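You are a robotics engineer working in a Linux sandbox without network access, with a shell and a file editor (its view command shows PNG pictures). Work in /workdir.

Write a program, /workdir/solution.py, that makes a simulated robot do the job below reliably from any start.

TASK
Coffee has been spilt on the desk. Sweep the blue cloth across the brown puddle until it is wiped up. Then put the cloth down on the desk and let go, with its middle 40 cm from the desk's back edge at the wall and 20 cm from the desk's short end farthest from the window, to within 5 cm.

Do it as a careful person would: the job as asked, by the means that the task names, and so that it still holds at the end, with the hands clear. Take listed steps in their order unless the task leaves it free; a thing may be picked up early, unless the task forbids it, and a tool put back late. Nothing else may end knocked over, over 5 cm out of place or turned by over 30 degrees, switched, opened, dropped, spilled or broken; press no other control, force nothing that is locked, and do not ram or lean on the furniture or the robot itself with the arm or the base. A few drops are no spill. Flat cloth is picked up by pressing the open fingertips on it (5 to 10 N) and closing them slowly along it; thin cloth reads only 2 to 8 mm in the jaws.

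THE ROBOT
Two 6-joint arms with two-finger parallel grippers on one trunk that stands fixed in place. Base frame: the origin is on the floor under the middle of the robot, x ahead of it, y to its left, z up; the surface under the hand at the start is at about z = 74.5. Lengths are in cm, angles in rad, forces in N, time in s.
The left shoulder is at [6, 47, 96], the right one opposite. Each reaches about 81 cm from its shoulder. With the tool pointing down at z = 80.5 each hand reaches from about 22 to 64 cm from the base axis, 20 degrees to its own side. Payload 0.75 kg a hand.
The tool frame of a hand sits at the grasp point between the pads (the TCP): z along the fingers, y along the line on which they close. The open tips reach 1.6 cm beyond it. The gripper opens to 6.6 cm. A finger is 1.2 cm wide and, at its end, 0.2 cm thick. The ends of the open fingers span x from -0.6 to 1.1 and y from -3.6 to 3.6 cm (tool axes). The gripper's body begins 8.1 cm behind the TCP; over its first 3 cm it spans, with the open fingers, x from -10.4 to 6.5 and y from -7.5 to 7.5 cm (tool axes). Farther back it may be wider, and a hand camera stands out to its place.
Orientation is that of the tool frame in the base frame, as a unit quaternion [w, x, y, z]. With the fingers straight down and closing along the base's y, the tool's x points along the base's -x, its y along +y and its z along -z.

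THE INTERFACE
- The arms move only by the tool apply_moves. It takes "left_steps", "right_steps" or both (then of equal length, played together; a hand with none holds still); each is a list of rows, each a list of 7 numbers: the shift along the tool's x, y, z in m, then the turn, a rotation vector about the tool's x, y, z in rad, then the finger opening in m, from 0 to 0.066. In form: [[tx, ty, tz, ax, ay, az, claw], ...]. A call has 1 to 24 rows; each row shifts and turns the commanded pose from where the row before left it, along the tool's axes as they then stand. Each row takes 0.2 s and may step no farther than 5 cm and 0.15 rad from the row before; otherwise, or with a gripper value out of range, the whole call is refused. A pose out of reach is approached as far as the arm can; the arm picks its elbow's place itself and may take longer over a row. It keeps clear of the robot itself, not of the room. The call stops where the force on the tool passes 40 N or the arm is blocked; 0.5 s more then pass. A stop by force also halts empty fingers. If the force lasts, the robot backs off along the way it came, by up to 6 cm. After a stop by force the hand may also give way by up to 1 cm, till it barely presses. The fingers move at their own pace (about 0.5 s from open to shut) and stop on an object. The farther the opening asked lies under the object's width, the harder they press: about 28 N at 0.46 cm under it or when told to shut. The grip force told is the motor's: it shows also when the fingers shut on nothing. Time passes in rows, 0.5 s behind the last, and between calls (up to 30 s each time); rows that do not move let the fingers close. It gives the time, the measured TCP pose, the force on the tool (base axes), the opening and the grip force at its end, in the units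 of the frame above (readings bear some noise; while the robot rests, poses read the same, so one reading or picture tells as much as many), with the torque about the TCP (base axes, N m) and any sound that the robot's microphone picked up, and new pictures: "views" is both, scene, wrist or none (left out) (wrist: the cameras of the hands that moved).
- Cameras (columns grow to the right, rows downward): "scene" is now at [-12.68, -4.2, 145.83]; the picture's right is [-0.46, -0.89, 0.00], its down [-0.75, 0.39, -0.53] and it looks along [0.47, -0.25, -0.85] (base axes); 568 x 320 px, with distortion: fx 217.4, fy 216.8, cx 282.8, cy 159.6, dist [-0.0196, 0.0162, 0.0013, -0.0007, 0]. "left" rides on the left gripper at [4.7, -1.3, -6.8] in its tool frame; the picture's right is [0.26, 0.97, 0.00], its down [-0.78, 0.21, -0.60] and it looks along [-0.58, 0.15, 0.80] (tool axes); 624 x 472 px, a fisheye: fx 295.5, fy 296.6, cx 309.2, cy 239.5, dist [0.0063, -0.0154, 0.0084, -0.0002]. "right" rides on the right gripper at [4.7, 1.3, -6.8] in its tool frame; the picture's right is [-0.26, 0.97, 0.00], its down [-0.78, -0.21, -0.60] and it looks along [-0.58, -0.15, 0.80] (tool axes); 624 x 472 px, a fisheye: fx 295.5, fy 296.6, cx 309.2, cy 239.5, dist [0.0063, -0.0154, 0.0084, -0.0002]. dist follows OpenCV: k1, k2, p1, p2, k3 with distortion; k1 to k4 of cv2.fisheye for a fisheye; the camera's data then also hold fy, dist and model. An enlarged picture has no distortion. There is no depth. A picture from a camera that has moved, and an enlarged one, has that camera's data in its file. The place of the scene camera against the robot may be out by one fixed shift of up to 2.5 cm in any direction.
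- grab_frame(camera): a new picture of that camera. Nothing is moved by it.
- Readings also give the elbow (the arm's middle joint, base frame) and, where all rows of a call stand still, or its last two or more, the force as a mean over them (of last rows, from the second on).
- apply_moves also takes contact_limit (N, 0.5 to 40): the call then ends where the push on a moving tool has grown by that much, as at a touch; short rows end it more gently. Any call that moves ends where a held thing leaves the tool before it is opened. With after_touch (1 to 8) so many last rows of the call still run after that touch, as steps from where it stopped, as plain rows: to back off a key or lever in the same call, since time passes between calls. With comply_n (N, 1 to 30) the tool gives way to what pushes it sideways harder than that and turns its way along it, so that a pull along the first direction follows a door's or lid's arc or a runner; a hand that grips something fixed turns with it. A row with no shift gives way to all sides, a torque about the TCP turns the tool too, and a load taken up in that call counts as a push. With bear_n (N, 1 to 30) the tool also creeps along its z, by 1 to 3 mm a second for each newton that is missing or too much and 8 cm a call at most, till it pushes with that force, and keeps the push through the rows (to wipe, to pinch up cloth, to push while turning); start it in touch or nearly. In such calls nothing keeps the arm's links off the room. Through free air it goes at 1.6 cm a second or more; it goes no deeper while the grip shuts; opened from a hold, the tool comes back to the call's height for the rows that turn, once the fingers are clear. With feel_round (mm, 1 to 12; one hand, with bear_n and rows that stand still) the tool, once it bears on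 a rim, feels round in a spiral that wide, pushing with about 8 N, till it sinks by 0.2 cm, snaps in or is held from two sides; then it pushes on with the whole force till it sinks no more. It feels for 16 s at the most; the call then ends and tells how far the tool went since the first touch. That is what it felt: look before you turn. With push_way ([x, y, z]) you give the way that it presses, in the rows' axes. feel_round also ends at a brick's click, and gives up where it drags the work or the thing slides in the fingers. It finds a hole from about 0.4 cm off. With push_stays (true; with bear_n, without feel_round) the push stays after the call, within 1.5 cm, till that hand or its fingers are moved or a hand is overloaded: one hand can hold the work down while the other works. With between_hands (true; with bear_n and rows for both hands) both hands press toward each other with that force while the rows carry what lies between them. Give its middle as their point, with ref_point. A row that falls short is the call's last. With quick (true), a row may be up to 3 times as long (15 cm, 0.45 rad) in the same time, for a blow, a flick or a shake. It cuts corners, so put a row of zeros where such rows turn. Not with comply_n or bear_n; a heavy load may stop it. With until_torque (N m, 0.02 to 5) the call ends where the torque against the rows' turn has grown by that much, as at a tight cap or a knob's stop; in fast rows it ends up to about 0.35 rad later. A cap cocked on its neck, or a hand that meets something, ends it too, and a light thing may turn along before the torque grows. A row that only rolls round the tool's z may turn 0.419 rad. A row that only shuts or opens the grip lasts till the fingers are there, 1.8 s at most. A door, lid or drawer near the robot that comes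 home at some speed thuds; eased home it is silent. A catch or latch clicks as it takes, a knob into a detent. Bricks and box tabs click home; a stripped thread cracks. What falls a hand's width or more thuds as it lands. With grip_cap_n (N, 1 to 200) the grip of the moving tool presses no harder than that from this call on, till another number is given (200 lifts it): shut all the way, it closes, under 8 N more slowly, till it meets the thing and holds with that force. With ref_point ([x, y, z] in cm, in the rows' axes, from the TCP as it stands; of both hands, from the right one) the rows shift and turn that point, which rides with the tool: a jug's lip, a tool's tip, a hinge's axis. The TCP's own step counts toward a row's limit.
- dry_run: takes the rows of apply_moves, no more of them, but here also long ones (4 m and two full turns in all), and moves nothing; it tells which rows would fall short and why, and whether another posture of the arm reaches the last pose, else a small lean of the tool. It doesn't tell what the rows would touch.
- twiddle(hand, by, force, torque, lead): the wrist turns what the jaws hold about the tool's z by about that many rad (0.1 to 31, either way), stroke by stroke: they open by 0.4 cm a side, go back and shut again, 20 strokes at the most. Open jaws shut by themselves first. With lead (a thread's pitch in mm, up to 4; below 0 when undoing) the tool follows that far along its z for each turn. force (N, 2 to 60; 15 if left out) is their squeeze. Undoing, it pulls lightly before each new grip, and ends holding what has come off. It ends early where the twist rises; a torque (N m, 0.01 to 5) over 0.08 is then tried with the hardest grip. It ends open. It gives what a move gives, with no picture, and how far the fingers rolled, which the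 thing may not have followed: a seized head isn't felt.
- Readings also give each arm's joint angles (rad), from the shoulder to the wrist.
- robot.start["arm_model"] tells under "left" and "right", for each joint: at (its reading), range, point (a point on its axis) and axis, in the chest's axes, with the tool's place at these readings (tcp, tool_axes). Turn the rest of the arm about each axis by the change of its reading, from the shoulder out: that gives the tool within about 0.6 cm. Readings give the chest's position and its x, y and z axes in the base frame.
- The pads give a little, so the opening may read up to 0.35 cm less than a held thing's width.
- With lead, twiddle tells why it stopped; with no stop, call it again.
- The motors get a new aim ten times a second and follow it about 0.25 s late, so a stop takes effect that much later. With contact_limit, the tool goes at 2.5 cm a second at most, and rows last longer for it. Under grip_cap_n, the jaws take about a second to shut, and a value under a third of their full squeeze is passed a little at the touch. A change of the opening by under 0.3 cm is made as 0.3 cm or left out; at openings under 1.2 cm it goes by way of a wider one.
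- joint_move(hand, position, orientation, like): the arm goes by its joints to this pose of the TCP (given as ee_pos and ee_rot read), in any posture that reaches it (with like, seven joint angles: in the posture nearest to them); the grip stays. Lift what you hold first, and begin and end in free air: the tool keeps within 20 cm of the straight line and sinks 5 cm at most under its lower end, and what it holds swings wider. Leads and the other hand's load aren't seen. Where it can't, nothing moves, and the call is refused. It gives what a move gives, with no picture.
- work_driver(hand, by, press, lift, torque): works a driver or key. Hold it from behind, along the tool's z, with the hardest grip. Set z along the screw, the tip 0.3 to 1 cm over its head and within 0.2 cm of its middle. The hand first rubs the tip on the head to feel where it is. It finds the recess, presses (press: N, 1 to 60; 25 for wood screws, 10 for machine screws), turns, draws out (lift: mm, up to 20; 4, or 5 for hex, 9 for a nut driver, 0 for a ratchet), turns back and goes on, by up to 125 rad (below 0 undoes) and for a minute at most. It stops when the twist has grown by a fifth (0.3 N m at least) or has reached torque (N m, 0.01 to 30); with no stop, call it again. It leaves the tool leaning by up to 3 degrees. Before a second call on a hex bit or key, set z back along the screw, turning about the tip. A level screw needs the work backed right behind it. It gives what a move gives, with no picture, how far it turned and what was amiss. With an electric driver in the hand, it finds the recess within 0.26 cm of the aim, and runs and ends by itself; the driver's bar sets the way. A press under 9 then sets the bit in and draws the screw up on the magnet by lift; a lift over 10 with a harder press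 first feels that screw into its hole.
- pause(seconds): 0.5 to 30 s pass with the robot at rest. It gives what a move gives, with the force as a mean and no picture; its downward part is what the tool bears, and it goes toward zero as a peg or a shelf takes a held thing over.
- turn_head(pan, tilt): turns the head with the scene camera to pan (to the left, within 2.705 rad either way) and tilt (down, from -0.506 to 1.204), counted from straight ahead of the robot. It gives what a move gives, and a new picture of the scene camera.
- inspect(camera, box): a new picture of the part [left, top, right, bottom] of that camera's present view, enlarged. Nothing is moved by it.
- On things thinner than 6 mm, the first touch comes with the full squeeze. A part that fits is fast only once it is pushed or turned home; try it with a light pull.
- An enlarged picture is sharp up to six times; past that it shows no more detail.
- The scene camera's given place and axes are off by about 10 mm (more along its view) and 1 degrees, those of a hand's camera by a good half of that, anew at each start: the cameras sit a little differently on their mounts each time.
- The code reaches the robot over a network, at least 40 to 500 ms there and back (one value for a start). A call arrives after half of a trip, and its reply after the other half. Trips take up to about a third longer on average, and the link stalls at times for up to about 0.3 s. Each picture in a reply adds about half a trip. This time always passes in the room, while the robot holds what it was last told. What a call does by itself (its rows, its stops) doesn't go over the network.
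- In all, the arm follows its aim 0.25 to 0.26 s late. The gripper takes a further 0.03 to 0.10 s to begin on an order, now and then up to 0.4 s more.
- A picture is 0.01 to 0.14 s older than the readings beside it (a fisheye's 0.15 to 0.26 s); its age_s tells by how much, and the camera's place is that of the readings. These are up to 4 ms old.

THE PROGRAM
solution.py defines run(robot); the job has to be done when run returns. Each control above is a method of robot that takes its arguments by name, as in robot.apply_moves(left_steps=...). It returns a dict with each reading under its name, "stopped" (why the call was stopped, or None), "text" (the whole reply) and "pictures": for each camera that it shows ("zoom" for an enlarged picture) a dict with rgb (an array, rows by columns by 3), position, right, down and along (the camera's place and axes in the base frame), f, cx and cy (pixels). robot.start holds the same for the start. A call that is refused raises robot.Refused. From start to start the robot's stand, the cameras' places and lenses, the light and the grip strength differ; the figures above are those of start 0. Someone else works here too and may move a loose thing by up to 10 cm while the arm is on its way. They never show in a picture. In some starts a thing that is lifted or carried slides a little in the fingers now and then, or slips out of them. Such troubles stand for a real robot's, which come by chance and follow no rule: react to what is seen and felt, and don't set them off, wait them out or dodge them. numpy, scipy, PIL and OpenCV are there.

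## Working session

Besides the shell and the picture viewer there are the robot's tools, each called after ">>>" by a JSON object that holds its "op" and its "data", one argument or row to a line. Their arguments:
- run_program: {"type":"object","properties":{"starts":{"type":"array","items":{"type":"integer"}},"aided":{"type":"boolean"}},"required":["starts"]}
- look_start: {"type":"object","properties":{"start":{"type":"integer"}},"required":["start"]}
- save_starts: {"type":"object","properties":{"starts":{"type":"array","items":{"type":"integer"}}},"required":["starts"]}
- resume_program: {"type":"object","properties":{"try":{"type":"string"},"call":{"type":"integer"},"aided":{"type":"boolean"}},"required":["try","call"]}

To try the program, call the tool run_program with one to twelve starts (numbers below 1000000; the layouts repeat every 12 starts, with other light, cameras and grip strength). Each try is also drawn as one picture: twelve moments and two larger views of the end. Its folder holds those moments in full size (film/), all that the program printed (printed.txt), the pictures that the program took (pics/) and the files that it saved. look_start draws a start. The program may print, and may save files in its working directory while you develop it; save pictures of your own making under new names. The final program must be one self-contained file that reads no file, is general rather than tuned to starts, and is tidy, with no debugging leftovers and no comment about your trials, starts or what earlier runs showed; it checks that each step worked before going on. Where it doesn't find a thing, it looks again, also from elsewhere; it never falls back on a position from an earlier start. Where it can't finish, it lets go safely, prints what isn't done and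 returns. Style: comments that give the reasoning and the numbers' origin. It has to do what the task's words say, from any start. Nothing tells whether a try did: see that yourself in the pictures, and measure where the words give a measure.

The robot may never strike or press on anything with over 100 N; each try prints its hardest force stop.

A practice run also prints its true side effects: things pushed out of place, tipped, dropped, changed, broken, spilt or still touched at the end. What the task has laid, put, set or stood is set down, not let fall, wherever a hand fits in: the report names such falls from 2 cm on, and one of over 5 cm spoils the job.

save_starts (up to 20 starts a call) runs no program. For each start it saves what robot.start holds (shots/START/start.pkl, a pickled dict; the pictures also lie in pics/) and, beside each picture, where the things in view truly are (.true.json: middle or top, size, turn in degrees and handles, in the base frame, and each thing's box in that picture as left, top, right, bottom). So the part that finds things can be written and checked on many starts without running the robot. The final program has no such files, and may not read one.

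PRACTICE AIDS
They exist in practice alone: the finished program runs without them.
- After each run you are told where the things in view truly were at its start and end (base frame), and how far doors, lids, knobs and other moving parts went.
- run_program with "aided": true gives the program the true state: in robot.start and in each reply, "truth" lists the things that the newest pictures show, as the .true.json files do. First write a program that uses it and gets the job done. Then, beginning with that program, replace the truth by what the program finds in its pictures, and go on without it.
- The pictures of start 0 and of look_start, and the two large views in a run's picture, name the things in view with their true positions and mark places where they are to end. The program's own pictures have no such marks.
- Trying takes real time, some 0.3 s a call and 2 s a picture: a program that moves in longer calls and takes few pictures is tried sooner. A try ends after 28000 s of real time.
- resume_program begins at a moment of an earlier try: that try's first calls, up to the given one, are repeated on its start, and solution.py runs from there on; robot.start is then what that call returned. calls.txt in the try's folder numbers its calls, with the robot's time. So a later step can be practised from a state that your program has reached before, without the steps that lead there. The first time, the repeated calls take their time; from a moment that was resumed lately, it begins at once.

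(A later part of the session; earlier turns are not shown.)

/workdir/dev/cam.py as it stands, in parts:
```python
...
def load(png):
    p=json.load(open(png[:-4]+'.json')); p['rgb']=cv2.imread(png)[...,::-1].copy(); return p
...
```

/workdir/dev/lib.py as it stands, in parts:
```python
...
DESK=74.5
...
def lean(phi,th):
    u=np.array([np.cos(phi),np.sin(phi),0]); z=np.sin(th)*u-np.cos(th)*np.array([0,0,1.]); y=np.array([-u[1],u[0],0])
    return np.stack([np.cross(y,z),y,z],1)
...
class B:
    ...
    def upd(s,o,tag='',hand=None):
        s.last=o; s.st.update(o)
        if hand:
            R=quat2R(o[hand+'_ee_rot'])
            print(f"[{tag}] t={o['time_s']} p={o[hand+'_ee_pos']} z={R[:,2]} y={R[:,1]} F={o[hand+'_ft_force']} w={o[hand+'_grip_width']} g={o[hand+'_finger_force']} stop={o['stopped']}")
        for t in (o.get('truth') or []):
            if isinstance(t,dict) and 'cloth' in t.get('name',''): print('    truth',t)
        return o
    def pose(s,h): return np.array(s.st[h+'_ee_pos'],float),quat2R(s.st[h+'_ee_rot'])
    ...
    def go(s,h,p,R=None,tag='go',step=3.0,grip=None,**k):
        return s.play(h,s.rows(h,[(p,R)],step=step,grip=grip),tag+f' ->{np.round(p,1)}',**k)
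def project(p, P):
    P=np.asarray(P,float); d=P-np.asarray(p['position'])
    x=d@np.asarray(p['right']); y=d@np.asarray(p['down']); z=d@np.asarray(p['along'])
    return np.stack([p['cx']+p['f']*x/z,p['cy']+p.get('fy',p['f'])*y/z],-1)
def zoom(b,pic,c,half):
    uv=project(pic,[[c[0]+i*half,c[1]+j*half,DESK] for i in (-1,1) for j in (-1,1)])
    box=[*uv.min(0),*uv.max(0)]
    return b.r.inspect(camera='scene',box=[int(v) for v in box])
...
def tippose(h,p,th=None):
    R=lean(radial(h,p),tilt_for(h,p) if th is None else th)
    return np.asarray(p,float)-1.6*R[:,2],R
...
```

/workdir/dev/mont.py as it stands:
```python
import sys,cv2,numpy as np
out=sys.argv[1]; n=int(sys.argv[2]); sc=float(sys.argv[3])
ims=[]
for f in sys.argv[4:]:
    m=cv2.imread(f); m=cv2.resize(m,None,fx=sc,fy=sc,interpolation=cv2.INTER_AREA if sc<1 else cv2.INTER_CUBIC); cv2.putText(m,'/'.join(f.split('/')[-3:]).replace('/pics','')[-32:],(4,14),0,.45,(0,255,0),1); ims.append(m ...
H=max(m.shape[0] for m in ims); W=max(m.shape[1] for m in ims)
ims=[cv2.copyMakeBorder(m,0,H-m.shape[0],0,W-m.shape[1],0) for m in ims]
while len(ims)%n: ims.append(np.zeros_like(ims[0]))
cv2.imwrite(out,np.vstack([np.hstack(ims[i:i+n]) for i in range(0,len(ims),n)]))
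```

```bash
cd /workdir; for s in 1 3 5 6; do echo start $s; grep DATA runs/005_start$s/printed.txt | cut -c1-100; done
```

```text
start 1
DATA air roll 0.10 pitch -0.58 tipz 77.000 F [2.0, -1.9, 5.2] T [ 0.04  0.39 -0.07] q [0.756, 0.656,
DATA 0 roll 0.17 pitch -1.04 tipz 74.560 F [-4.2, 3.3, 14.1] T [-0.28  0.61 -0.13] q [0.756, 0.707, 
DATA 3 roll -2.66 pitch -1.06 tipz 74.692 F [-5.9, 3.9, 11.2] T [-0.5  -0.3  -0.01] q [0.731, 0.705,
DATA 6 roll -5.67 pitch -1.25 tipz 74.858 F [-1.5, 0.4, 11.4] T [-0.62 -0.22 -0.06] q [0.707, 0.703,
DATA 9 roll -8.82 pitch -1.41 tipz 75.039 F [-6.9, 6.0, 11.5] T [-0.47 -0.32 -0.02] q [0.682, 0.703,
DATA 12 roll -11.60 pitch -1.27 tipz 75.213 F [-11.9, 8.4, 11.8] T [-0.5  -0.29 -0.03] q [0.66, 0.70
DATA 6 roll -6.08 pitch -1.17 tipz 74.879 F [7.4, -6.7, 12.4] T [-0.38  0.62 -0.19] q [0.703, 0.705,
DATA 0 roll -0.15 pitch -1.17 tipz 74.590 F [-2.9, 1.0, 14.5] T [-0.27  0.58 -0.12] q [0.752, 0.707,
DATA -3 roll 2.87 pitch -1.32 tipz 74.582 F [3.4, -2.0, 13.0] T [ 0.71 -0.14  0.07] q [0.775, 0.707,
DATA -6 roll 5.39 pitch -1.42 tipz 74.758 F [-0.5, 0.0, 12.1] T [ 0.68 -0.26  0.03] q [0.796, 0.705,
DATA -9 roll 8.56 pitch -1.64 tipz 74.978 F [-0.3, 0.7, 12.0] T [ 0.71 -0.28  0.02] q [0.822, 0.705,
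DATA -12 roll 11.48 pitch -1.83 tipz 75.183 F [-6.1, 8.1, 12.3] T [ 0.57 -0.34 -0.03] q [0.846, 0.70
DATA -6 roll 5.96 pitch -1.32 tipz 74.829 F [2.1, -3.6, 12.2] T [0.18 0.5  0.05] q [0.803, 0.705, 0.
DATA 0 roll 0.36 pitch -1.21 tipz 74.560 F [-2.1, 0.3, 13.9] T [-0.59  0.51  0.05] q [0.756, 0.707, 
start 3
DATA air roll 0.12 pitch -0.72 tipz 76.990 F [3.9, -3.9, 4.4] T [-0.08  0.33  0.07] q [0.965, 0.782,
DATA 0 roll 0.07 pitch -1.13 tipz 74.890 F [-3.1, 6.0, 14.1] T [0.31 0.44 0.14] q [0.965, 0.822, 0.0
DATA 3 roll -2.74 pitch -1.18 tipz 74.892 F [-7.7, 12.2, 11.2] T [-0.49 -0.24  0.05] q [0.946, 0.824
DATA 6 roll -5.40 pitch -1.29 tipz 75.058 F [-5.9, 8.6, 10.9] T [-0.61 -0.25 -0.01] q [0.927, 0.822,
DATA 9 roll -8.48 pitch -1.36 tipz 75.268 F [-7.6, 8.5, 9.8] T [-0.57 -0.26  0.06] q [0.902, 0.822, 
DATA 12 roll -11.83 pitch -1.40 tipz 75.504 F [-10.4, 13.1, 12.2] T [-0.53 -0.25  0.04] q [0.88, 0.8
DATA 6 roll -6.08 pitch -1.25 tipz 75.089 F [8.8, -11.5, 11.3] T [-0.35  0.47 -0.08] q [0.92, 0.826,
DATA 0 roll -0.44 pitch -0.88 tipz 74.880 F [0.5, 2.8, 14.0] T [0.55 0.4  0.06] q [0.963, 0.826, 0.0
DATA -3 roll 2.85 pitch -1.22 tipz 75.032 F [1.6, -0.9, 9.8] T [ 0.59 -0.21  0.08] q [0.986, 0.824, 
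DATA -6 roll 5.97 pitch -1.26 tipz 75.189 F [-5.3, 7.7, 10.0] T [ 0.5  -0.26  0.03] q [1.011, 0.822,
DATA -9 roll 8.65 pitch -1.38 tipz 75.329 F [-3.2, 2.9, 11.6] T [ 0.44 -0.1   0.05] q [1.03, 0.822, 
DATA -12 roll 11.73 pitch -1.34 tipz 75.484 F [-4.5, 8.3, 12.4] T [ 0.41 -0.23  0.  ] q [1.052, 0.82
DATA -6 roll 6.13 pitch -1.30 tipz 75.210 F [4.9, -8.6, 12.6] T [0.25 0.49 0.15] q [1.012, 0.824, 0.
DATA 0 roll -0.08 pitch -1.08 tipz 74.890 F [-0.5, 2.9, 12.4] T [ 0.33  0.43 -0.01] q [0.967, 0.826,
start 5
DATA air roll 0.11 pitch -0.83 tipz 76.830 F [2.7, -1.7, 5.3] T [-0.    0.33  0.  ] q [0.833, 0.766,
DATA 0 roll 0.14 pitch -1.19 tipz 74.760 F [-7.8, 9.5, 13.6] T [-0.24  0.38 -0.2 ] q [0.833, 0.806, 
DATA 3 roll -2.58 pitch -1.25 tipz 74.852 F [-0.3, -0.2, 12.1] T [-0.61 -0.05 -0.13] q [0.812, 0.806
DATA 6 roll -5.81 pitch -1.31 tipz 75.009 F [-9.3, 8.9, 11.5] T [-0.46 -0.25 -0.07] q [0.789, 0.806,
DATA 9 roll -8.63 pitch -1.18 tipz 75.138 F [-12.4, 12.7, 11.9] T [-0.47 -0.26 -0.09] q [0.768, 0.80
DATA 12 roll -11.94 pitch -1.39 tipz 75.255 F [-9.4, 7.6, 12.4] T [-0.44 -0.24 -0.05] q [0.744, 0.81
DATA 6 roll -6.06 pitch -1.32 tipz 75.029 F [4.0, -3.5, 11.3] T [-0.26  0.21 -0.03] q [0.787, 0.81, 
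DATA 0 roll 0.14 pitch -1.44 tipz 74.801 F [-2.4, 2.4, 14.2] T [-0.16  0.43 -0.05] q [0.834, 0.812, 
DATA -3 roll 2.63 pitch -1.72 tipz 74.702 F [-1.4, 3.0, 12.7] T [ 0.49  0.16 -0.06] q [0.852, 0.812,
DATA -6 roll 5.86 pitch -1.93 tipz 74.939 F [0.2, 0.9, 11.1] T [ 0.69 -0.25 -0.05] q [0.876, 0.81, 0
DATA -9 roll 8.42 pitch -2.07 tipz 75.158 F [-2.2, 4.8, 11.3] T [ 0.59 -0.27 -0.11] q [0.897, 0.81, 
DATA -12 roll 11.61 pitch -2.17 tipz 75.394 F [-3.1, 4.6, 11.6] T [ 0.56 -0.21 -0.12] q [0.922, 0.81
DATA -6 roll 6.04 pitch -1.46 tipz 74.949 F [6.8, -8.7, 14.5] T [0.45 0.59 0.03] q [0.88, 0.812, 0.0
DATA 0 roll 0.34 pitch -1.35 tipz 74.720 F [4.9, -6.2, 13.0] T [-0.66  0.28 -0.15] q [0.836, 0.812, 
start 6
DATA air roll -0.04 pitch -0.41 tipz 77.060 F [2.1, -1.9, 4.4] T [-0.08  0.28  0.01] q [0.967, 0.78,
DATA 0 roll -0.08 pitch -1.08 tipz 74.990 F [-1.0, 3.9, 15.1] T [0.28 0.5  0.14] q [0.967, 0.819, 0.
DATA 3 roll -2.74 pitch -1.19 tipz 74.862 F [-0.8, 1.9, 13.3] T [0.08 0.43 0.05] q [0.946, 0.822, 0.
DATA 6 roll -5.31 pitch -1.24 tipz 75.037 F [-4.9, 7.2, 11.7] T [-0.6  -0.22  0.03] q [0.929, 0.822,
DATA 9 roll -8.70 pitch -1.20 tipz 75.289 F [2.2, -2.5, 12.4] T [-0.68  0.01  0.02] q [0.902, 0.824,
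DATA 12 roll -11.67 pitch -1.50 tipz 75.544 F [-6.3, 7.7, 9.3] T [-0.41 -0.32  0.07] q [0.88, 0.824,
DATA 6 roll -5.92 pitch -1.06 tipz 75.099 F [-1.7, 1.9, 12.6] T [-0.26  0.37 -0.02] q [0.923, 0.824,
DATA 0 roll -0.07 pitch -1.08 tipz 74.950 F [0.8, 0.5, 13.0] T [0.58 0.17 0.07] q [0.965, 0.82, 0.0,
DATA -3 roll 3.05 pitch -1.11 tipz 75.133 F [-0.4, 1.0, 11.7] T [ 0.46 -0.15  0.11] q [0.99, 0.819, 
DATA -6 roll 6.03 pitch -1.07 tipz 75.259 F [-0.1, 1.8, 11.1] T [ 0.49 -0.17  0.11] q [1.012, 0.819,
DATA -9 roll 8.95 pitch -0.96 tipz 75.370 F [-3.0, 5.1, 11.8] T [0.35 0.25 0.09] q [1.035, 0.82, 0.0
DATA -12 roll 11.79 pitch -1.13 tipz 75.524 F [-4.8, 8.1, 11.6] T [ 0.44 -0.16  0.11] q [1.054, 0.82
DATA -6 roll 6.44 pitch -1.13 tipz 75.260 F [4.7, -7.5, 10.8] T [0.22 0.46 0.09] q [1.014, 0.82, 0.0
DATA 0 roll 0.28 pitch -1.28 tipz 75.000 F [-0.3, 2.2, 12.6] T [0.19 0.38 0.04] q [0.97, 0.82, 0.0, 
```

```bash
cd /workdir/dev; python3 mont.py m.png 3 1.0 ../runs/004_start0/pics/0{04,12,24}_zoom.png ../runs/004_start3/pics/0{13,17,23}_zoom.png; cat ../runs/004_start3/pics/013_zoom.json; echo;  cat ../runs/004_start3/pics/004_scene.json; python3 -c "
import pickle,numpy as np
for i in range(20):
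    s=pickle.load(open(f'../shots/{i}/start.pkl','rb')); p=s['pictures']['scene']; pan,t=s['head pan, tilt']
    R=np.array([[np.cos(pan),np.sin(pan),0],[-np.sin(pan),np.cos(pan),0],[0,0,1]])
    print(i,pan,t,np.round(R@(p['position']-[-20.7,0,0]),2),np.round(R@p['along'],3),np.round(R@p['right'],3),p['f'],p['cx'],p['cy'],p['dist'],p['rgb'].shape)
"
```

```text
{"position": [-9.84, -0.03, 147.93], "right": [-0.0012, -1.0, -0.0001], "down": [-0.7158, 0.0009, -0.6983], "along": [0.6983, -0.0007, -0.7158], "f": 1013.0, "cx": 128.3, "cy": -38.2, "age_s": 0.103}
{"position": [-9.83, -0.02, 147.93], "right": [-0.0013, -1.0, 0.0], "down": [-0.7159, 0.0009, -0.6982], "along": [0.6982, -0.0009, -0.7159], "f": 223.6, "cx": 282.8, "cy": 159.6, "fy": 222.9, "dist": [-0.0196, 0.0162, 0.0013, -0.0007, 0], "model": "radial", "age_s": 0.11}0 -0.483 1.009 [9.0500e+00 1.0000e-02 1.4583e+02] [ 0.533 -0.    -0.846] [-0. -1.  0.] 217.4 282.8 159.6 [-0.0196  0.0162  0.0013 -0.0007  0.    ] (320, 568, 3)
1 0.045 0.888 [ 10.15   0.   146.98] [ 0.631 -0.    -0.776] [-0. -1.  0.] 237.0 282.8 159.6 [-0.0196  0.0162  0.0013 -0.0007  0.    ] (320, 568, 3)
2 0.026 0.932 [  9.76  -0.   146.55] [ 0.596 -0.    -0.803] [-0.001 -1.     0.   ] 245.9 282.8 159.6 [-0.0196  0.0162  0.0013 -0.0007  0.    ] (320, 568, 3)
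3 -0.6 1.201 [ 7.0500e+00 -1.0000e-02  1.4428e+02] [ 0.362 -0.    -0.932] [-0.001 -1.     0.   ] 223.6 282.8 159.6 [-0.0196  0.0162  0.0013 -0.0007  0.    ] (320, 568, 3)
4 -0.052 1.035 [  8.79  -0.   145.59] [ 0.511  0.    -0.86 ] [ 0. -1.  0.] 268.6 282.8 159.6 [-0.0196  0.0162  0.0013 -0.0007  0.    ] (320, 568, 3)
5 -0.023 0.908 [  9.98  -0.   146.8 ] [ 0.616 -0.    -0.788] [-0. -1.  0.] 224.6 282.8 159.6 [-0.0196  0.0162  0.0013 -0.0007  0.    ] (320, 568, 3)
6 0.0 1.129 [  7.82   0.   144.8 ] [ 0.427 -0.    -0.904] [-0.001 -1.     0.   ] 198.8 282.8 159.6 [-0.0196  0.0162  0.0013 -0.0007  0.    ] (320, 568, 3)
7 -0.157 1.044 [8.7100e+00 1.0000e-02 1.4552e+02] [ 0.503  0.    -0.864] [ 0. -1.  0.] 198.1 282.8 159.6 [-0.0196  0.0162  0.0013 -0.0007  0.    ] (320, 568, 3)
8 -0.099 0.997 [ 9.1600e+00 -2.0000e-02  1.4593e+02] [ 0.543 -0.001 -0.84 ] [-0.001 -1.     0.   ] 220.3 282.8 159.6 [-0.0196  0.0162  0.0013 -0.0007  0.    ] (320, 568, 3)
9 -0.569 1.025 [ 8.9000e+00 -1.0000e-02  1.4569e+02] [ 0.52  -0.    -0.854] [-0.001 -1.     0.   ] 242.6 282.8 159.6 [-0.0196  0.0162  0.0013 -0.0007  0.    ] (320, 568, 3)
10 -0.175 0.958 [  9.54   0.   146.29] [ 0.575  0.    -0.818] [ 0. -1.  0.] 227.4 282.8 159.6 [-0.0196  0.0162  0.0013 -0.0007  0.    ] (320, 568, 3)
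11 -0.066 0.883 [ 1.0180e+01 -1.0000e-02  1.4703e+02] [ 0.634 -0.001 -0.773] [-0.001 -1.     0.   ] 268.5 282.8 159.6 [-0.0196  0.0162  0.0013 -0.0007  0.    ] (320, 568, 3)
12 -0.232 1.0 [  9.12  -0.   145.9 ] [ 0.54   0.    -0.842] [ 0. -1.  0.] 255.7 282.8 159.6 [-0.0196  0.0162  0.0013 -0.0007  0.    ] (320, 568, 3)
13 -0.084 0.902 [1.0020e+01 1.0000e-02 1.4684e+02] [ 0.619  0.    -0.785] [ 0.001 -1.     0.   ] 267.2 282.8 159.6 [-0.0196  0.0162  0.0013 -0.0007  0.    ] (320, 568, 3)
14 -0.456 1.145 [  7.65  -0.   144.69] [ 0.414  0.    -0.91 ] [ 0. -1.  0.] 194.4 282.8 159.6 [-0.0196  0.0162  0.0013 -0.0007  0.    ] (320, 568, 3)
15 -0.403 0.92 [  9.87   0.   146.67] [ 0.607 -0.    -0.795] [-0.001 -1.     0.   ] 246.5 282.8 159.6 [-0.0196  0.0162  0.0013 -0.0007  0.    ] (320, 568, 3)
16 -0.19 1.11 [ 8.0200e+00 -1.0000e-02  1.4496e+02] [ 0.444 -0.    -0.896] [-0.001 -1.     0.   ] 217.5 282.8 159.6 [-0.0196  0.0162  0.0013 -0.0007  0.    ] (320, 568, 3)
17 0.086 0.81 [ 1.0780e+01 -1.0000e-02  1.4779e+02] [ 0.689 -0.001 -0.725] [-0.001 -1.     0.   ] 210.2 282.8 159.6 [-0.0196  0.0162  0.0013 -0.0007  0.    ] (320, 568, 3)
18 -0.553 1.201 [  7.04  -0.   144.28] [ 0.362 -0.    -0.932] [-0.001 -1.     0.   ] 233.0 282.8 159.6 [-0.0196  0.0162  0.0013 -0.0007  0.    ] (320, 568, 3)
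19 -0.237 0.857 [ 10.41   0.   147.3 ] [ 0.654  0.    -0.756] [ 0. -1.  0.] 226.4 282.8 159.6 [-0.0196  0.0162  0.0013 -0.0007  0.    ] (320, 568, 3)
```

View /workdir/dev/m.png

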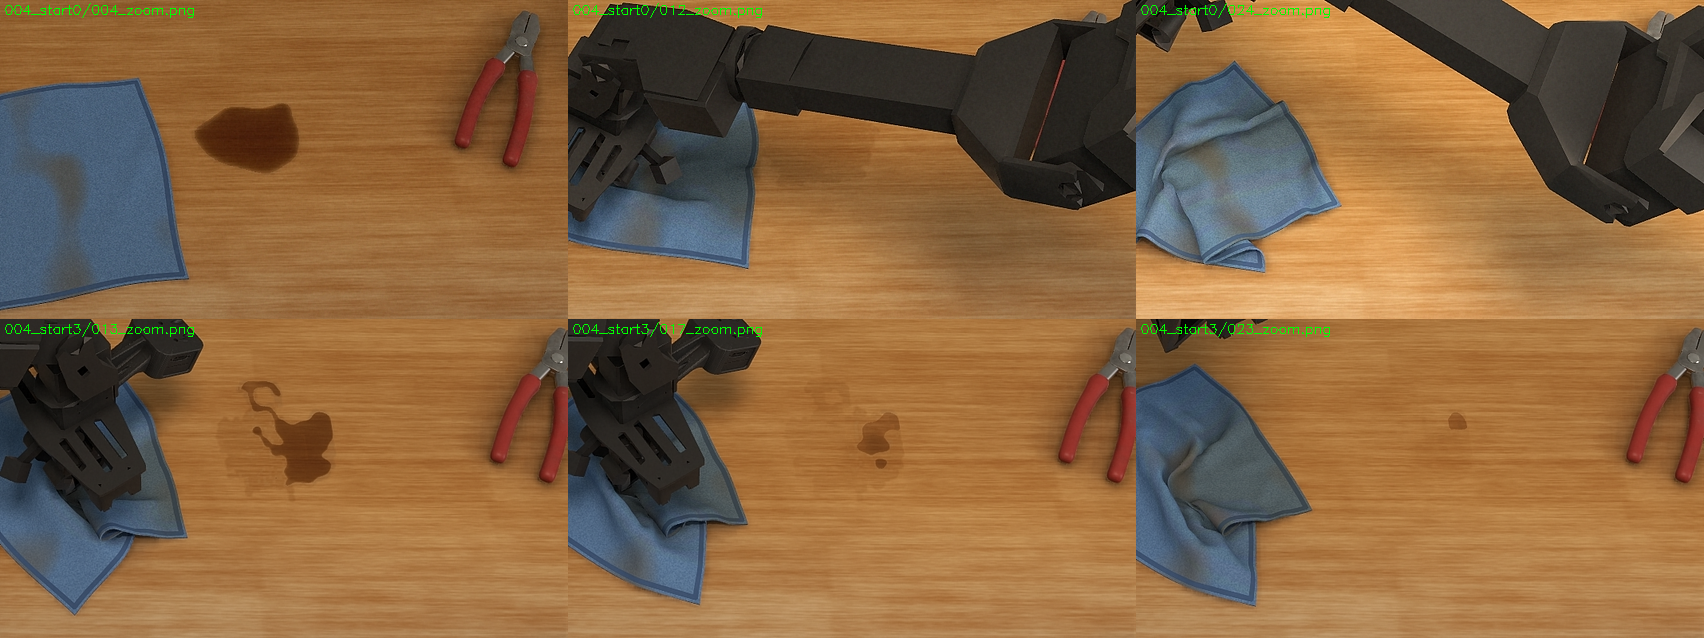

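```bash
cd /workdir; cat > dev/e4.py <<'E'
def run(robot):
    b=B(robot)
    rows={}
    for h,s in (('left',1),('right',-1)):
        p,R=b.pose(h)
        rows[h]=b.rows(h,[([p[0],p[1],max(p[2],100)],None),([30,42*s,105],lean(0,0))],step=3.5)
    n=max(map(len,rows.values()))
    b.upd(robot.apply_moves(**{h+'_steps':r+[[0,0,0,0,0,0,.066]]*(n-len(r)) for h,r in rows.items()}))
    for pan in (-0.55,0.45,0):
        pic=b.upd(robot.turn_head(pan=pan,tilt=0.85))['pictures']['scene']
        uv=project(pic,[[x,y,DESK] for x in (20,108) for y in (-35,42)])
        box=np.clip([*uv.min(0),*uv.max(0)],0,[567,319,567,319])
        o=robot.inspect(camera='scene',box=[int(v) for v in box]); print(box,o['text'])
    zoom(b,pic,[43,-5],20)
    c=[38,10]
    b.go('left',*tippose('left',[c[0],c[1],88]),views='both')
E
cat dev/lib.py dev/e4.py > solution.py
```

```text
(no output)
```

>>> {"op": "run_program", "data": {
  "starts": [0,1,2,3,4,5,6,7,8,9,10,11],
  "aided": true
}}

```text
start 0: the program ran to its end; ended at 10 s after 9 calls; force stops 0; side effects: none; picture: runs/006_start0/film.png
truly, at the start (base frame, cm): cleaning cloth middle [35.3, 4.8, 74.6], its own corners [[23.4, 12.9, 74.6], [26.9, -6.5, 74.6], [46.5, -3.0, 74.6], [43.0, 16.4, 74.6]], 100% lying open; desk end top [55.0, -13.5, 74.5], turned -90.0 degrees; pliers middle [44.7, -36.7, 75.3], turned -28.0 degrees; lid middle [32.5, -49.0, 85.3], turned -80.0 degrees; alcohol bottle middle [32.5, -49.0, 80.1], turned -80.0 degrees; paint brush middle [22.0, -41.0, 75.3], turned -82.0 degrees; open valve carton middle [64.4, -41.4, 81.0], turned -79.0 degrees; torch middle [72.0, -27.0, 76.7], turned -69.0 degrees; open valve carton middle [62.4, -49.1, 81.0], turned -104.0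 degrees; steel parts dish middle [46.0, -56.0, 76.6], turned -90.0 degrees; glass beaker middle [28.0, -59.5, 80.0], turned -90.0 degrees
truly, at the end (base frame, cm): cleaning cloth middle [35.3, 4.8, 74.6], its own corners [[23.4, 12.9, 74.6], [26.9, -6.5, 74.6], [46.5, -3.0, 74.6], [43.0, 16.4, 74.6]], 100% lying open; desk end top [55.0, -13.5, 74.5], turned -90.0 degrees; lid middle [32.5, -49.0, 85.3], turned -80.0 degrees; alcohol bottle middle [32.5, -49.0, 80.1], turned -80.0 degrees; paint brush middle [22.0, -41.0, 75.3], turned -82.0 degrees; glass beaker middle [28.0, -59.5, 80.0], turned -90.0 degrees; pliers middle [44.7, -36.7, 75.3], turned -28.0 degrees; spare power valve middle [23.0, -68.0, 81.7], turned -90.0 degrees; steel parts dish middle [46.0, -56.0, 76.6], turned -90.0 degrees; valve tester switch middle [36.4, -70.0, 82.3], turned to -12.0 degrees (shut -12.0, open 12.0); spare rectifier valve middle [23.0, -74.0, 81.5], turned -90.0 degrees; open valve carton middle [62.4, -49.1, 81.0], turned -104.0 degrees; valve type knob middle [36.1, -78.0, 82.9], turned to -0.0 degrees (shut -50.0, open 100.0); open valve carton middle [64.4, -41.4, 81.0], turned -79.0 degrees; old capacitor middle [60.3, -56.0, 75.4], turned -95.0 degrees
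truly, parts that move: valve tester switch turns from -12 (shut) to 12 (open) degrees: -12 at the start, -12 to -12 on the way, -12 at the end; valve type knob turns from -50 (shut) to 100 (open) degrees: -0 at the start, -0 to -0 on the way, -0 at the end
    truth {'name': 'cleaning cloth', 'centre': [35.3, 4.8, 74.6], 'corners': [[46.5, -3.0, 74.6], [43.0, 16.4, 74.6], [23.4, 12.9, 74.6], [26.9, -6.5, 74.6]], 'top_z': 74.7, 'own_corners': [[23.4, 12.9, 74.6], [26.9, -6.5, 74.6], [46.5, -3.0, 74.6], [43.0, 16.4, 74.6]], 'lies_open': 1.0}
    truth {'name': 'cleaning cloth', 'centre': [35.3, 4.8, 74.6], 'corners': [[46.5, -3.0, 74.6], [43.0, 16.4, 74.6], [23.4, 12.9, 74.6], [26.9, -6.5, 74.6]], 'top_z': 74.7, 'own_corners': [[23.4, 12.9, 74.6], [26.9, -6.5, 74.6], [46.5, -3.0, 74.6], [43.0, 16.4, 74.6]], 'lies_open': 1.0}
[ 63.02  93.01 305.55 319.  ] 1.40 times; it has an f, cx and cy of its own
    truth {'name': 'cleaning cloth', 'centre': [35.3, 4.8, 74.6], 'corners': [[46.5, -3.0, 74.6], [43.0, 16.4, 74.6], [23.4, 12.9, 74.6], [26.9, -6.5, 74.6]], 'top_z': 74.7, 'own_corners': [[23.4, 12.9, 74.6], [26.9, -6.5, 74.6], [46.5, -3.0, 74.6], [43.0, 16.4, 74.6]], 'lies_open': 1.0}
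[230.78  88.28 455.37 298.91] 1.51 times; it has an f, cx and cy of its own
    truth {'name': 'cleaning cloth', 'centre': [35.3, 4.8, 74.6], 'corners': [[46.5, -3.0, 74.6], [43.0, 16.4, 74.6], [23.4, 12.9, 74.6], [26.9, -6.5, 74.6]], 'top_z': 74.7, 'own_corners': [[23.4, 12.9, 74.6], [26.9, -6.5, 74.6], [46.5, -3.0, 74.6], [43.0, 16.4, 74.6]], 'lies_open': 1.0}
[160.63  93.05 384.7  233.24] 2.26 times; it has an f, cx and cy of its own
[go ->[38.  10.  89.6]] t=10.2 p=[37.79, 10.5, 89.82] z=[ 0.01  0.   -1.  ] y=[0.75 0.66 0.01] F=[-12.2, 14.2, -1.9] w=6.6 g=0.0 stop=None
    truth {'name': 'cleaning cloth', 'centre': [35.3, 4.8, 74.6], 'corners': [[46.5, -3.0, 74.6], [43.0, 16.4, 74.6], [23.4, 12.9, 74.6], [26.9, -6.5, 74.6]], 'top_z': 74.7, 'own_corners': [[23.4, 12.9, 74.6], [26.9, -6.5, 74.6], [46.5, -3.0, 74.6], [43.0, 16.4, 74.6]], 'lies_open': 1.0}

start 1: the program ran to its end; ended at 15 s after 9 calls; force stops 0; side effects: none; picture: runs/006_start1/film.png
truly, at the start (base frame, cm): cleaning cloth middle [40.3, 14.8, 74.6], its own corners [[28.4, 22.9, 74.6], [32.0, 3.5, 74.6], [51.5, 7.0, 74.6], [48.0, 26.4, 74.6]], 100% lying open; desk end top [60.0, -3.5, 74.5], turned -90.0 degrees; paint brush middle [27.0, -31.0, 75.3], turned -82.0 degrees; lid middle [37.5, -39.0, 85.3], turned -80.0 degrees; pliers middle [49.7, -26.7, 75.3], turned -28.0 degrees; alcohol bottle middle [37.5, -39.0, 80.1], turned -80.0 degrees
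truly, at the end (base frame, cm): cleaning cloth middle [40.3, 14.8, 74.6], its own corners [[28.4, 22.9, 74.6], [32.0, 3.5, 74.6], [51.5, 7.0, 74.6], [48.0, 26.4, 74.6]], 100% lying open; desk end top [60.0, -3.5, 74.5], turned -90.0 degrees; lid middle [37.5, -39.0, 85.3], turned -80.0 degrees; alcohol bottle middle [37.5, -39.0, 80.1], turned -80.0 degrees; glass beaker middle [33.0, -49.5, 80.0], turned -90.0 degrees; spare power valve middle [28.0, -58.0, 81.7], turned -90.0 degrees; valve tester switch middle [41.4, -60.0, 82.3], turned to -12.0 degrees (shut -12.0, open 12.0); paint brush middle [27.0, -31.0, 75.3], turned -82.0 degrees; spare rectifier valve middle [28.0, -64.0, 81.5], turned -90.0 degrees; valve type knob middle [41.1, -68.0, 82.9], turned to -0.0 degrees (shut -50.0, open 100.0); steel parts dish middle [51.0, -46.0, 76.6], turned -90.0 degrees; pliers middle [49.7, -26.7, 75.3], turned -28.0 degrees; valve rack middle [26.5, -70.0, 75.6], turned -90.0 degrees; spare preamp valve middle [28.5, -75.5, 79.8], turned -90.0 degrees; glass fuse middle [23.7, -74.0, 77.9], turned -90.0 degrees; valve tester middle [47.0, -70.5, 78.2], turned -90.0 degrees
truly, parts that move: valve tester switch turns from -12 (shut) to 12 (open) degrees: -12 at the start, -12 to -12 on the way, -12 at the end; valve type knob turns from -50 (shut) to 100 (open) degrees: -0 at the start, -0 to -0 on the way, -0 at the end
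    truth {'name': 'cleaning cloth', 'centre': [40.3, 14.8, 74.6], 'corners': [[51.5, 7.0, 74.6], [48.0, 26.4, 74.6], [28.4, 22.9, 74.6], [32.0, 3.5, 74.6]], 'top_z': 74.7, 'own_corners': [[28.4, 22.9, 74.6], [32.0, 3.5, 74.6], [51.5, 7.0, 74.6], [48.0, 26.4, 74.6]], 'lies_open': 1.0}
    truth {'name': 'cleaning cloth', 'centre': [40.3, 14.8, 74.6], 'corners': [[51.5, 7.0, 74.6], [48.0, 26.4, 74.6], [28.4, 22.9, 74.6], [32.0, 3.5, 74.6]], 'top_z': 74.7, 'own_corners': [[28.4, 22.9, 74.6], [32.0, 3.5, 74.6], [51.5, 7.0, 74.6], [48.0, 26.4, 74.6]], 'lies_open': 1.0}
[ 42.61  87.46 307.39 319.  ] 1.37 times; it has an f, cx and cy of its own
    truth {'name': 'cleaning cloth', 'centre': [40.3, 14.8, 74.6], 'corners': [[51.5, 7.0, 74.6], [48.0, 26.4, 74.6], [28.4, 22.9, 74.6], [32.0, 3.5, 74.6]], 'top_z': 74.7, 'own_corners': [[28.4, 22.9, 74.6], [32.0, 3.5, 74.6], [51.5, 7.0, 74.6], [48.0, 26.4, 74.6]], 'lies_open': 1.0}
[226.18  81.62 470.94 311.24] 1.37 times; it has an f, cx and cy of its own
    truth {'name': 'cleaning cloth', 'centre': [40.3, 14.8, 74.6], 'corners': [[51.5, 7.0, 74.6], [48.0, 26.4, 74.6], [28.4, 22.9, 74.6], [32.0, 3.5, 74.6]], 'top_z': 74.7, 'own_corners': [[28.4, 22.9, 74.6], [32.0, 3.5, 74.6], [51.5, 7.0, 74.6], [48.0, 26.4, 74.6]], 'lies_open': 1.0}
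[149.47  86.79 393.7  239.65] 2.07 times; it has an f, cx and cy of its own
[go ->[38.  10.  89.6]] t=14.6 p=[38.01, 10.18, 90.2] z=[ 0.01  0.   -1.  ] y=[0.75 0.66 0.01] F=[-11.2, 13.7, -3.1] w=6.59 g=0.1 stop=None
    truth {'name': 'cleaning cloth', 'centre': [40.3, 14.8, 74.6], 'corners': [[51.5, 7.0, 74.6], [48.0, 26.4, 74.6], [28.4, 22.9, 74.6], [32.0, 3.5, 74.6]], 'top_z': 74.7, 'own_corners': [[28.4, 22.9, 74.6], [32.0, 3.5, 74.6], [51.5, 7.0, 74.6], [48.0, 26.4, 74.6]], 'lies_open': 1.0}

start 2: the program ran to its end; ended at 11 s after 9 calls; force stops 0; side effects: none; picture: runs/006_start2/film.png
truly, at the start (base frame, cm): cleaning cloth middle [40.3, 9.8, 74.6], its own corners [[28.4, 17.9, 74.6], [31.9, -1.5, 74.6], [51.5, 2.0, 74.6], [48.0, 21.4, 74.6]], 100% lying open; desk end top [60.0, -8.5, 74.5], turned -90.0 degrees; pliers middle [49.7, -31.7, 75.3], turned -28.0 degrees; paint brush middle [27.0, -36.0, 75.3], turned -82.0 degrees; lid middle [37.5, -44.0, 85.3], turned -80.0 degrees; alcohol bottle middle [37.5, -44.0, 80.1], turned -80.0 degrees
truly, at the end (base frame, cm): cleaning cloth middle [40.3, 9.8, 74.6], its own corners [[28.4, 17.9, 74.6], [31.9, -1.5, 74.6], [51.5, 2.0, 74.6], [48.0, 21.4, 74.6]], 100% lying open; desk end top [60.0, -8.5, 74.5], turned -90.0 degrees; lid middle [37.5, -44.0, 85.3], turned -80.0 degrees; alcohol bottle middle [37.5, -44.0, 80.1], turned -80.0 degrees; glass beaker middle [33.0, -54.5, 80.0], turned -90.0 degrees; paint brush middle [27.0, -36.0, 75.3], turned -82.0 degrees; spare power valve middle [28.0, -63.0, 81.7], turned -90.0 degrees; valve tester switch middle [41.4, -65.0, 82.3], turned to -12.0 degrees (shut -12.0, open 12.0); spare rectifier valve middle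 [28.0, -69.0, 81.5], turned -90.0 degrees; pliers middle [49.7, -31.7, 75.3], turned -28.0 degrees; steel parts dish middle [51.0, -51.0, 76.6], turned -90.0 degrees; valve type knob middle [41.1, -73.0, 82.9], turned to -0.0 degrees (shut -50.0, open 100.0); valve rack middle [26.5, -75.0, 75.6], turned -90.0 degrees
truly, parts that move: valve tester switch turns from -12 (shut) to 12 (open) degrees: -12 at the start, -12 to -12 on the way, -12 at the end; valve type knob turns from -50 (shut) to 100 (open) degrees: -0 at the start, -0 to -0 on the way, -0 at the end
    truth {'name': 'cleaning cloth', 'centre': [40.3, 9.8, 74.6], 'corners': [[51.5, 2.0, 74.6], [48.0, 21.4, 74.6], [28.4, 17.9, 74.6], [31.9, -1.5, 74.6]], 'top_z': 74.7, 'own_corners': [[28.4, 17.9, 74.6], [31.9, -1.5, 74.6], [51.5, 2.0, 74.6], [48.0, 21.4, 74.6]], 'lies_open': 1.0}
    truth {'name': 'cleaning cloth', 'centre': [40.3, 9.8, 74.6], 'corners': [[51.5, 2.0, 74.6], [48.0, 21.4, 74.6], [28.4, 17.9, 74.6], [31.9, -1.5, 74.6]], 'top_z': 74.7, 'own_corners': [[28.4, 17.9, 74.6], [31.9, -1.5, 74.6], [51.5, 2.0, 74.6], [48.0, 21.4, 74.6]], 'lies_open': 1.0}
[ 32.99  85.27 308.06 319.  ] 1.35 times; it has an f, cx and cy of its own
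    truth {'name': 'cleaning cloth', 'centre': [40.3, 9.8, 74.6], 'corners': [[51.5, 2.0, 74.6], [48.0, 21.4, 74.6], [28.4, 17.9, 74.6], [31.9, -1.5, 74.6]], 'top_z': 74.7, 'own_corners': [[28.4, 17.9, 74.6], [31.9, -1.5, 74.6], [51.5, 2.0, 74.6], [48.0, 21.4, 74.6]], 'lies_open': 1.0}
[224.11  79.17 478.29 317.69] 1.33 times; it has an f, cx and cy of its own
    truth {'name': 'cleaning cloth', 'centre': [40.3, 9.8, 74.6], 'corners': [[51.5, 2.0, 74.6], [48.0, 21.4, 74.6], [28.4, 17.9, 74.6], [31.9, -1.5, 74.6]], 'top_z': 74.7, 'own_corners': [[28.4, 17.9, 74.6], [31.9, -1.5, 74.6], [51.5, 2.0, 74.6], [48.0, 21.4, 74.6]], 'lies_open': 1.0}
[144.4   84.53 397.92 243.16] 1.99 times; it has an f, cx and cy of its own
[go ->[38.  10.  89.6]] t=10.9 p=[38.08, 10.32, 89.99] z=[ 0.01  0.   -1.  ] y=[0.75 0.66 0.01] F=[-12.1, 15.2, -3.6] w=6.59 g=0.1 stop=None
    truth {'name': 'cleaning cloth', 'centre': [40.3, 9.8, 74.6], 'corners': [[51.5, 2.0, 74.6], [48.0, 21.4, 74.6], [28.4, 17.9, 74.6], [31.9, -1.5, 74.6]], 'top_z': 74.7, 'own_corners': [[28.4, 17.9, 74.6], [31.9, -1.5, 74.6], [51.5, 2.0, 74.6], [48.0, 21.4, 74.6]], 'lies_open': 1.0}

start 3: the program ran to its end; ended at 11 s after 9 calls; force stops 0; side effects: none; picture: runs/006_start3/film.png
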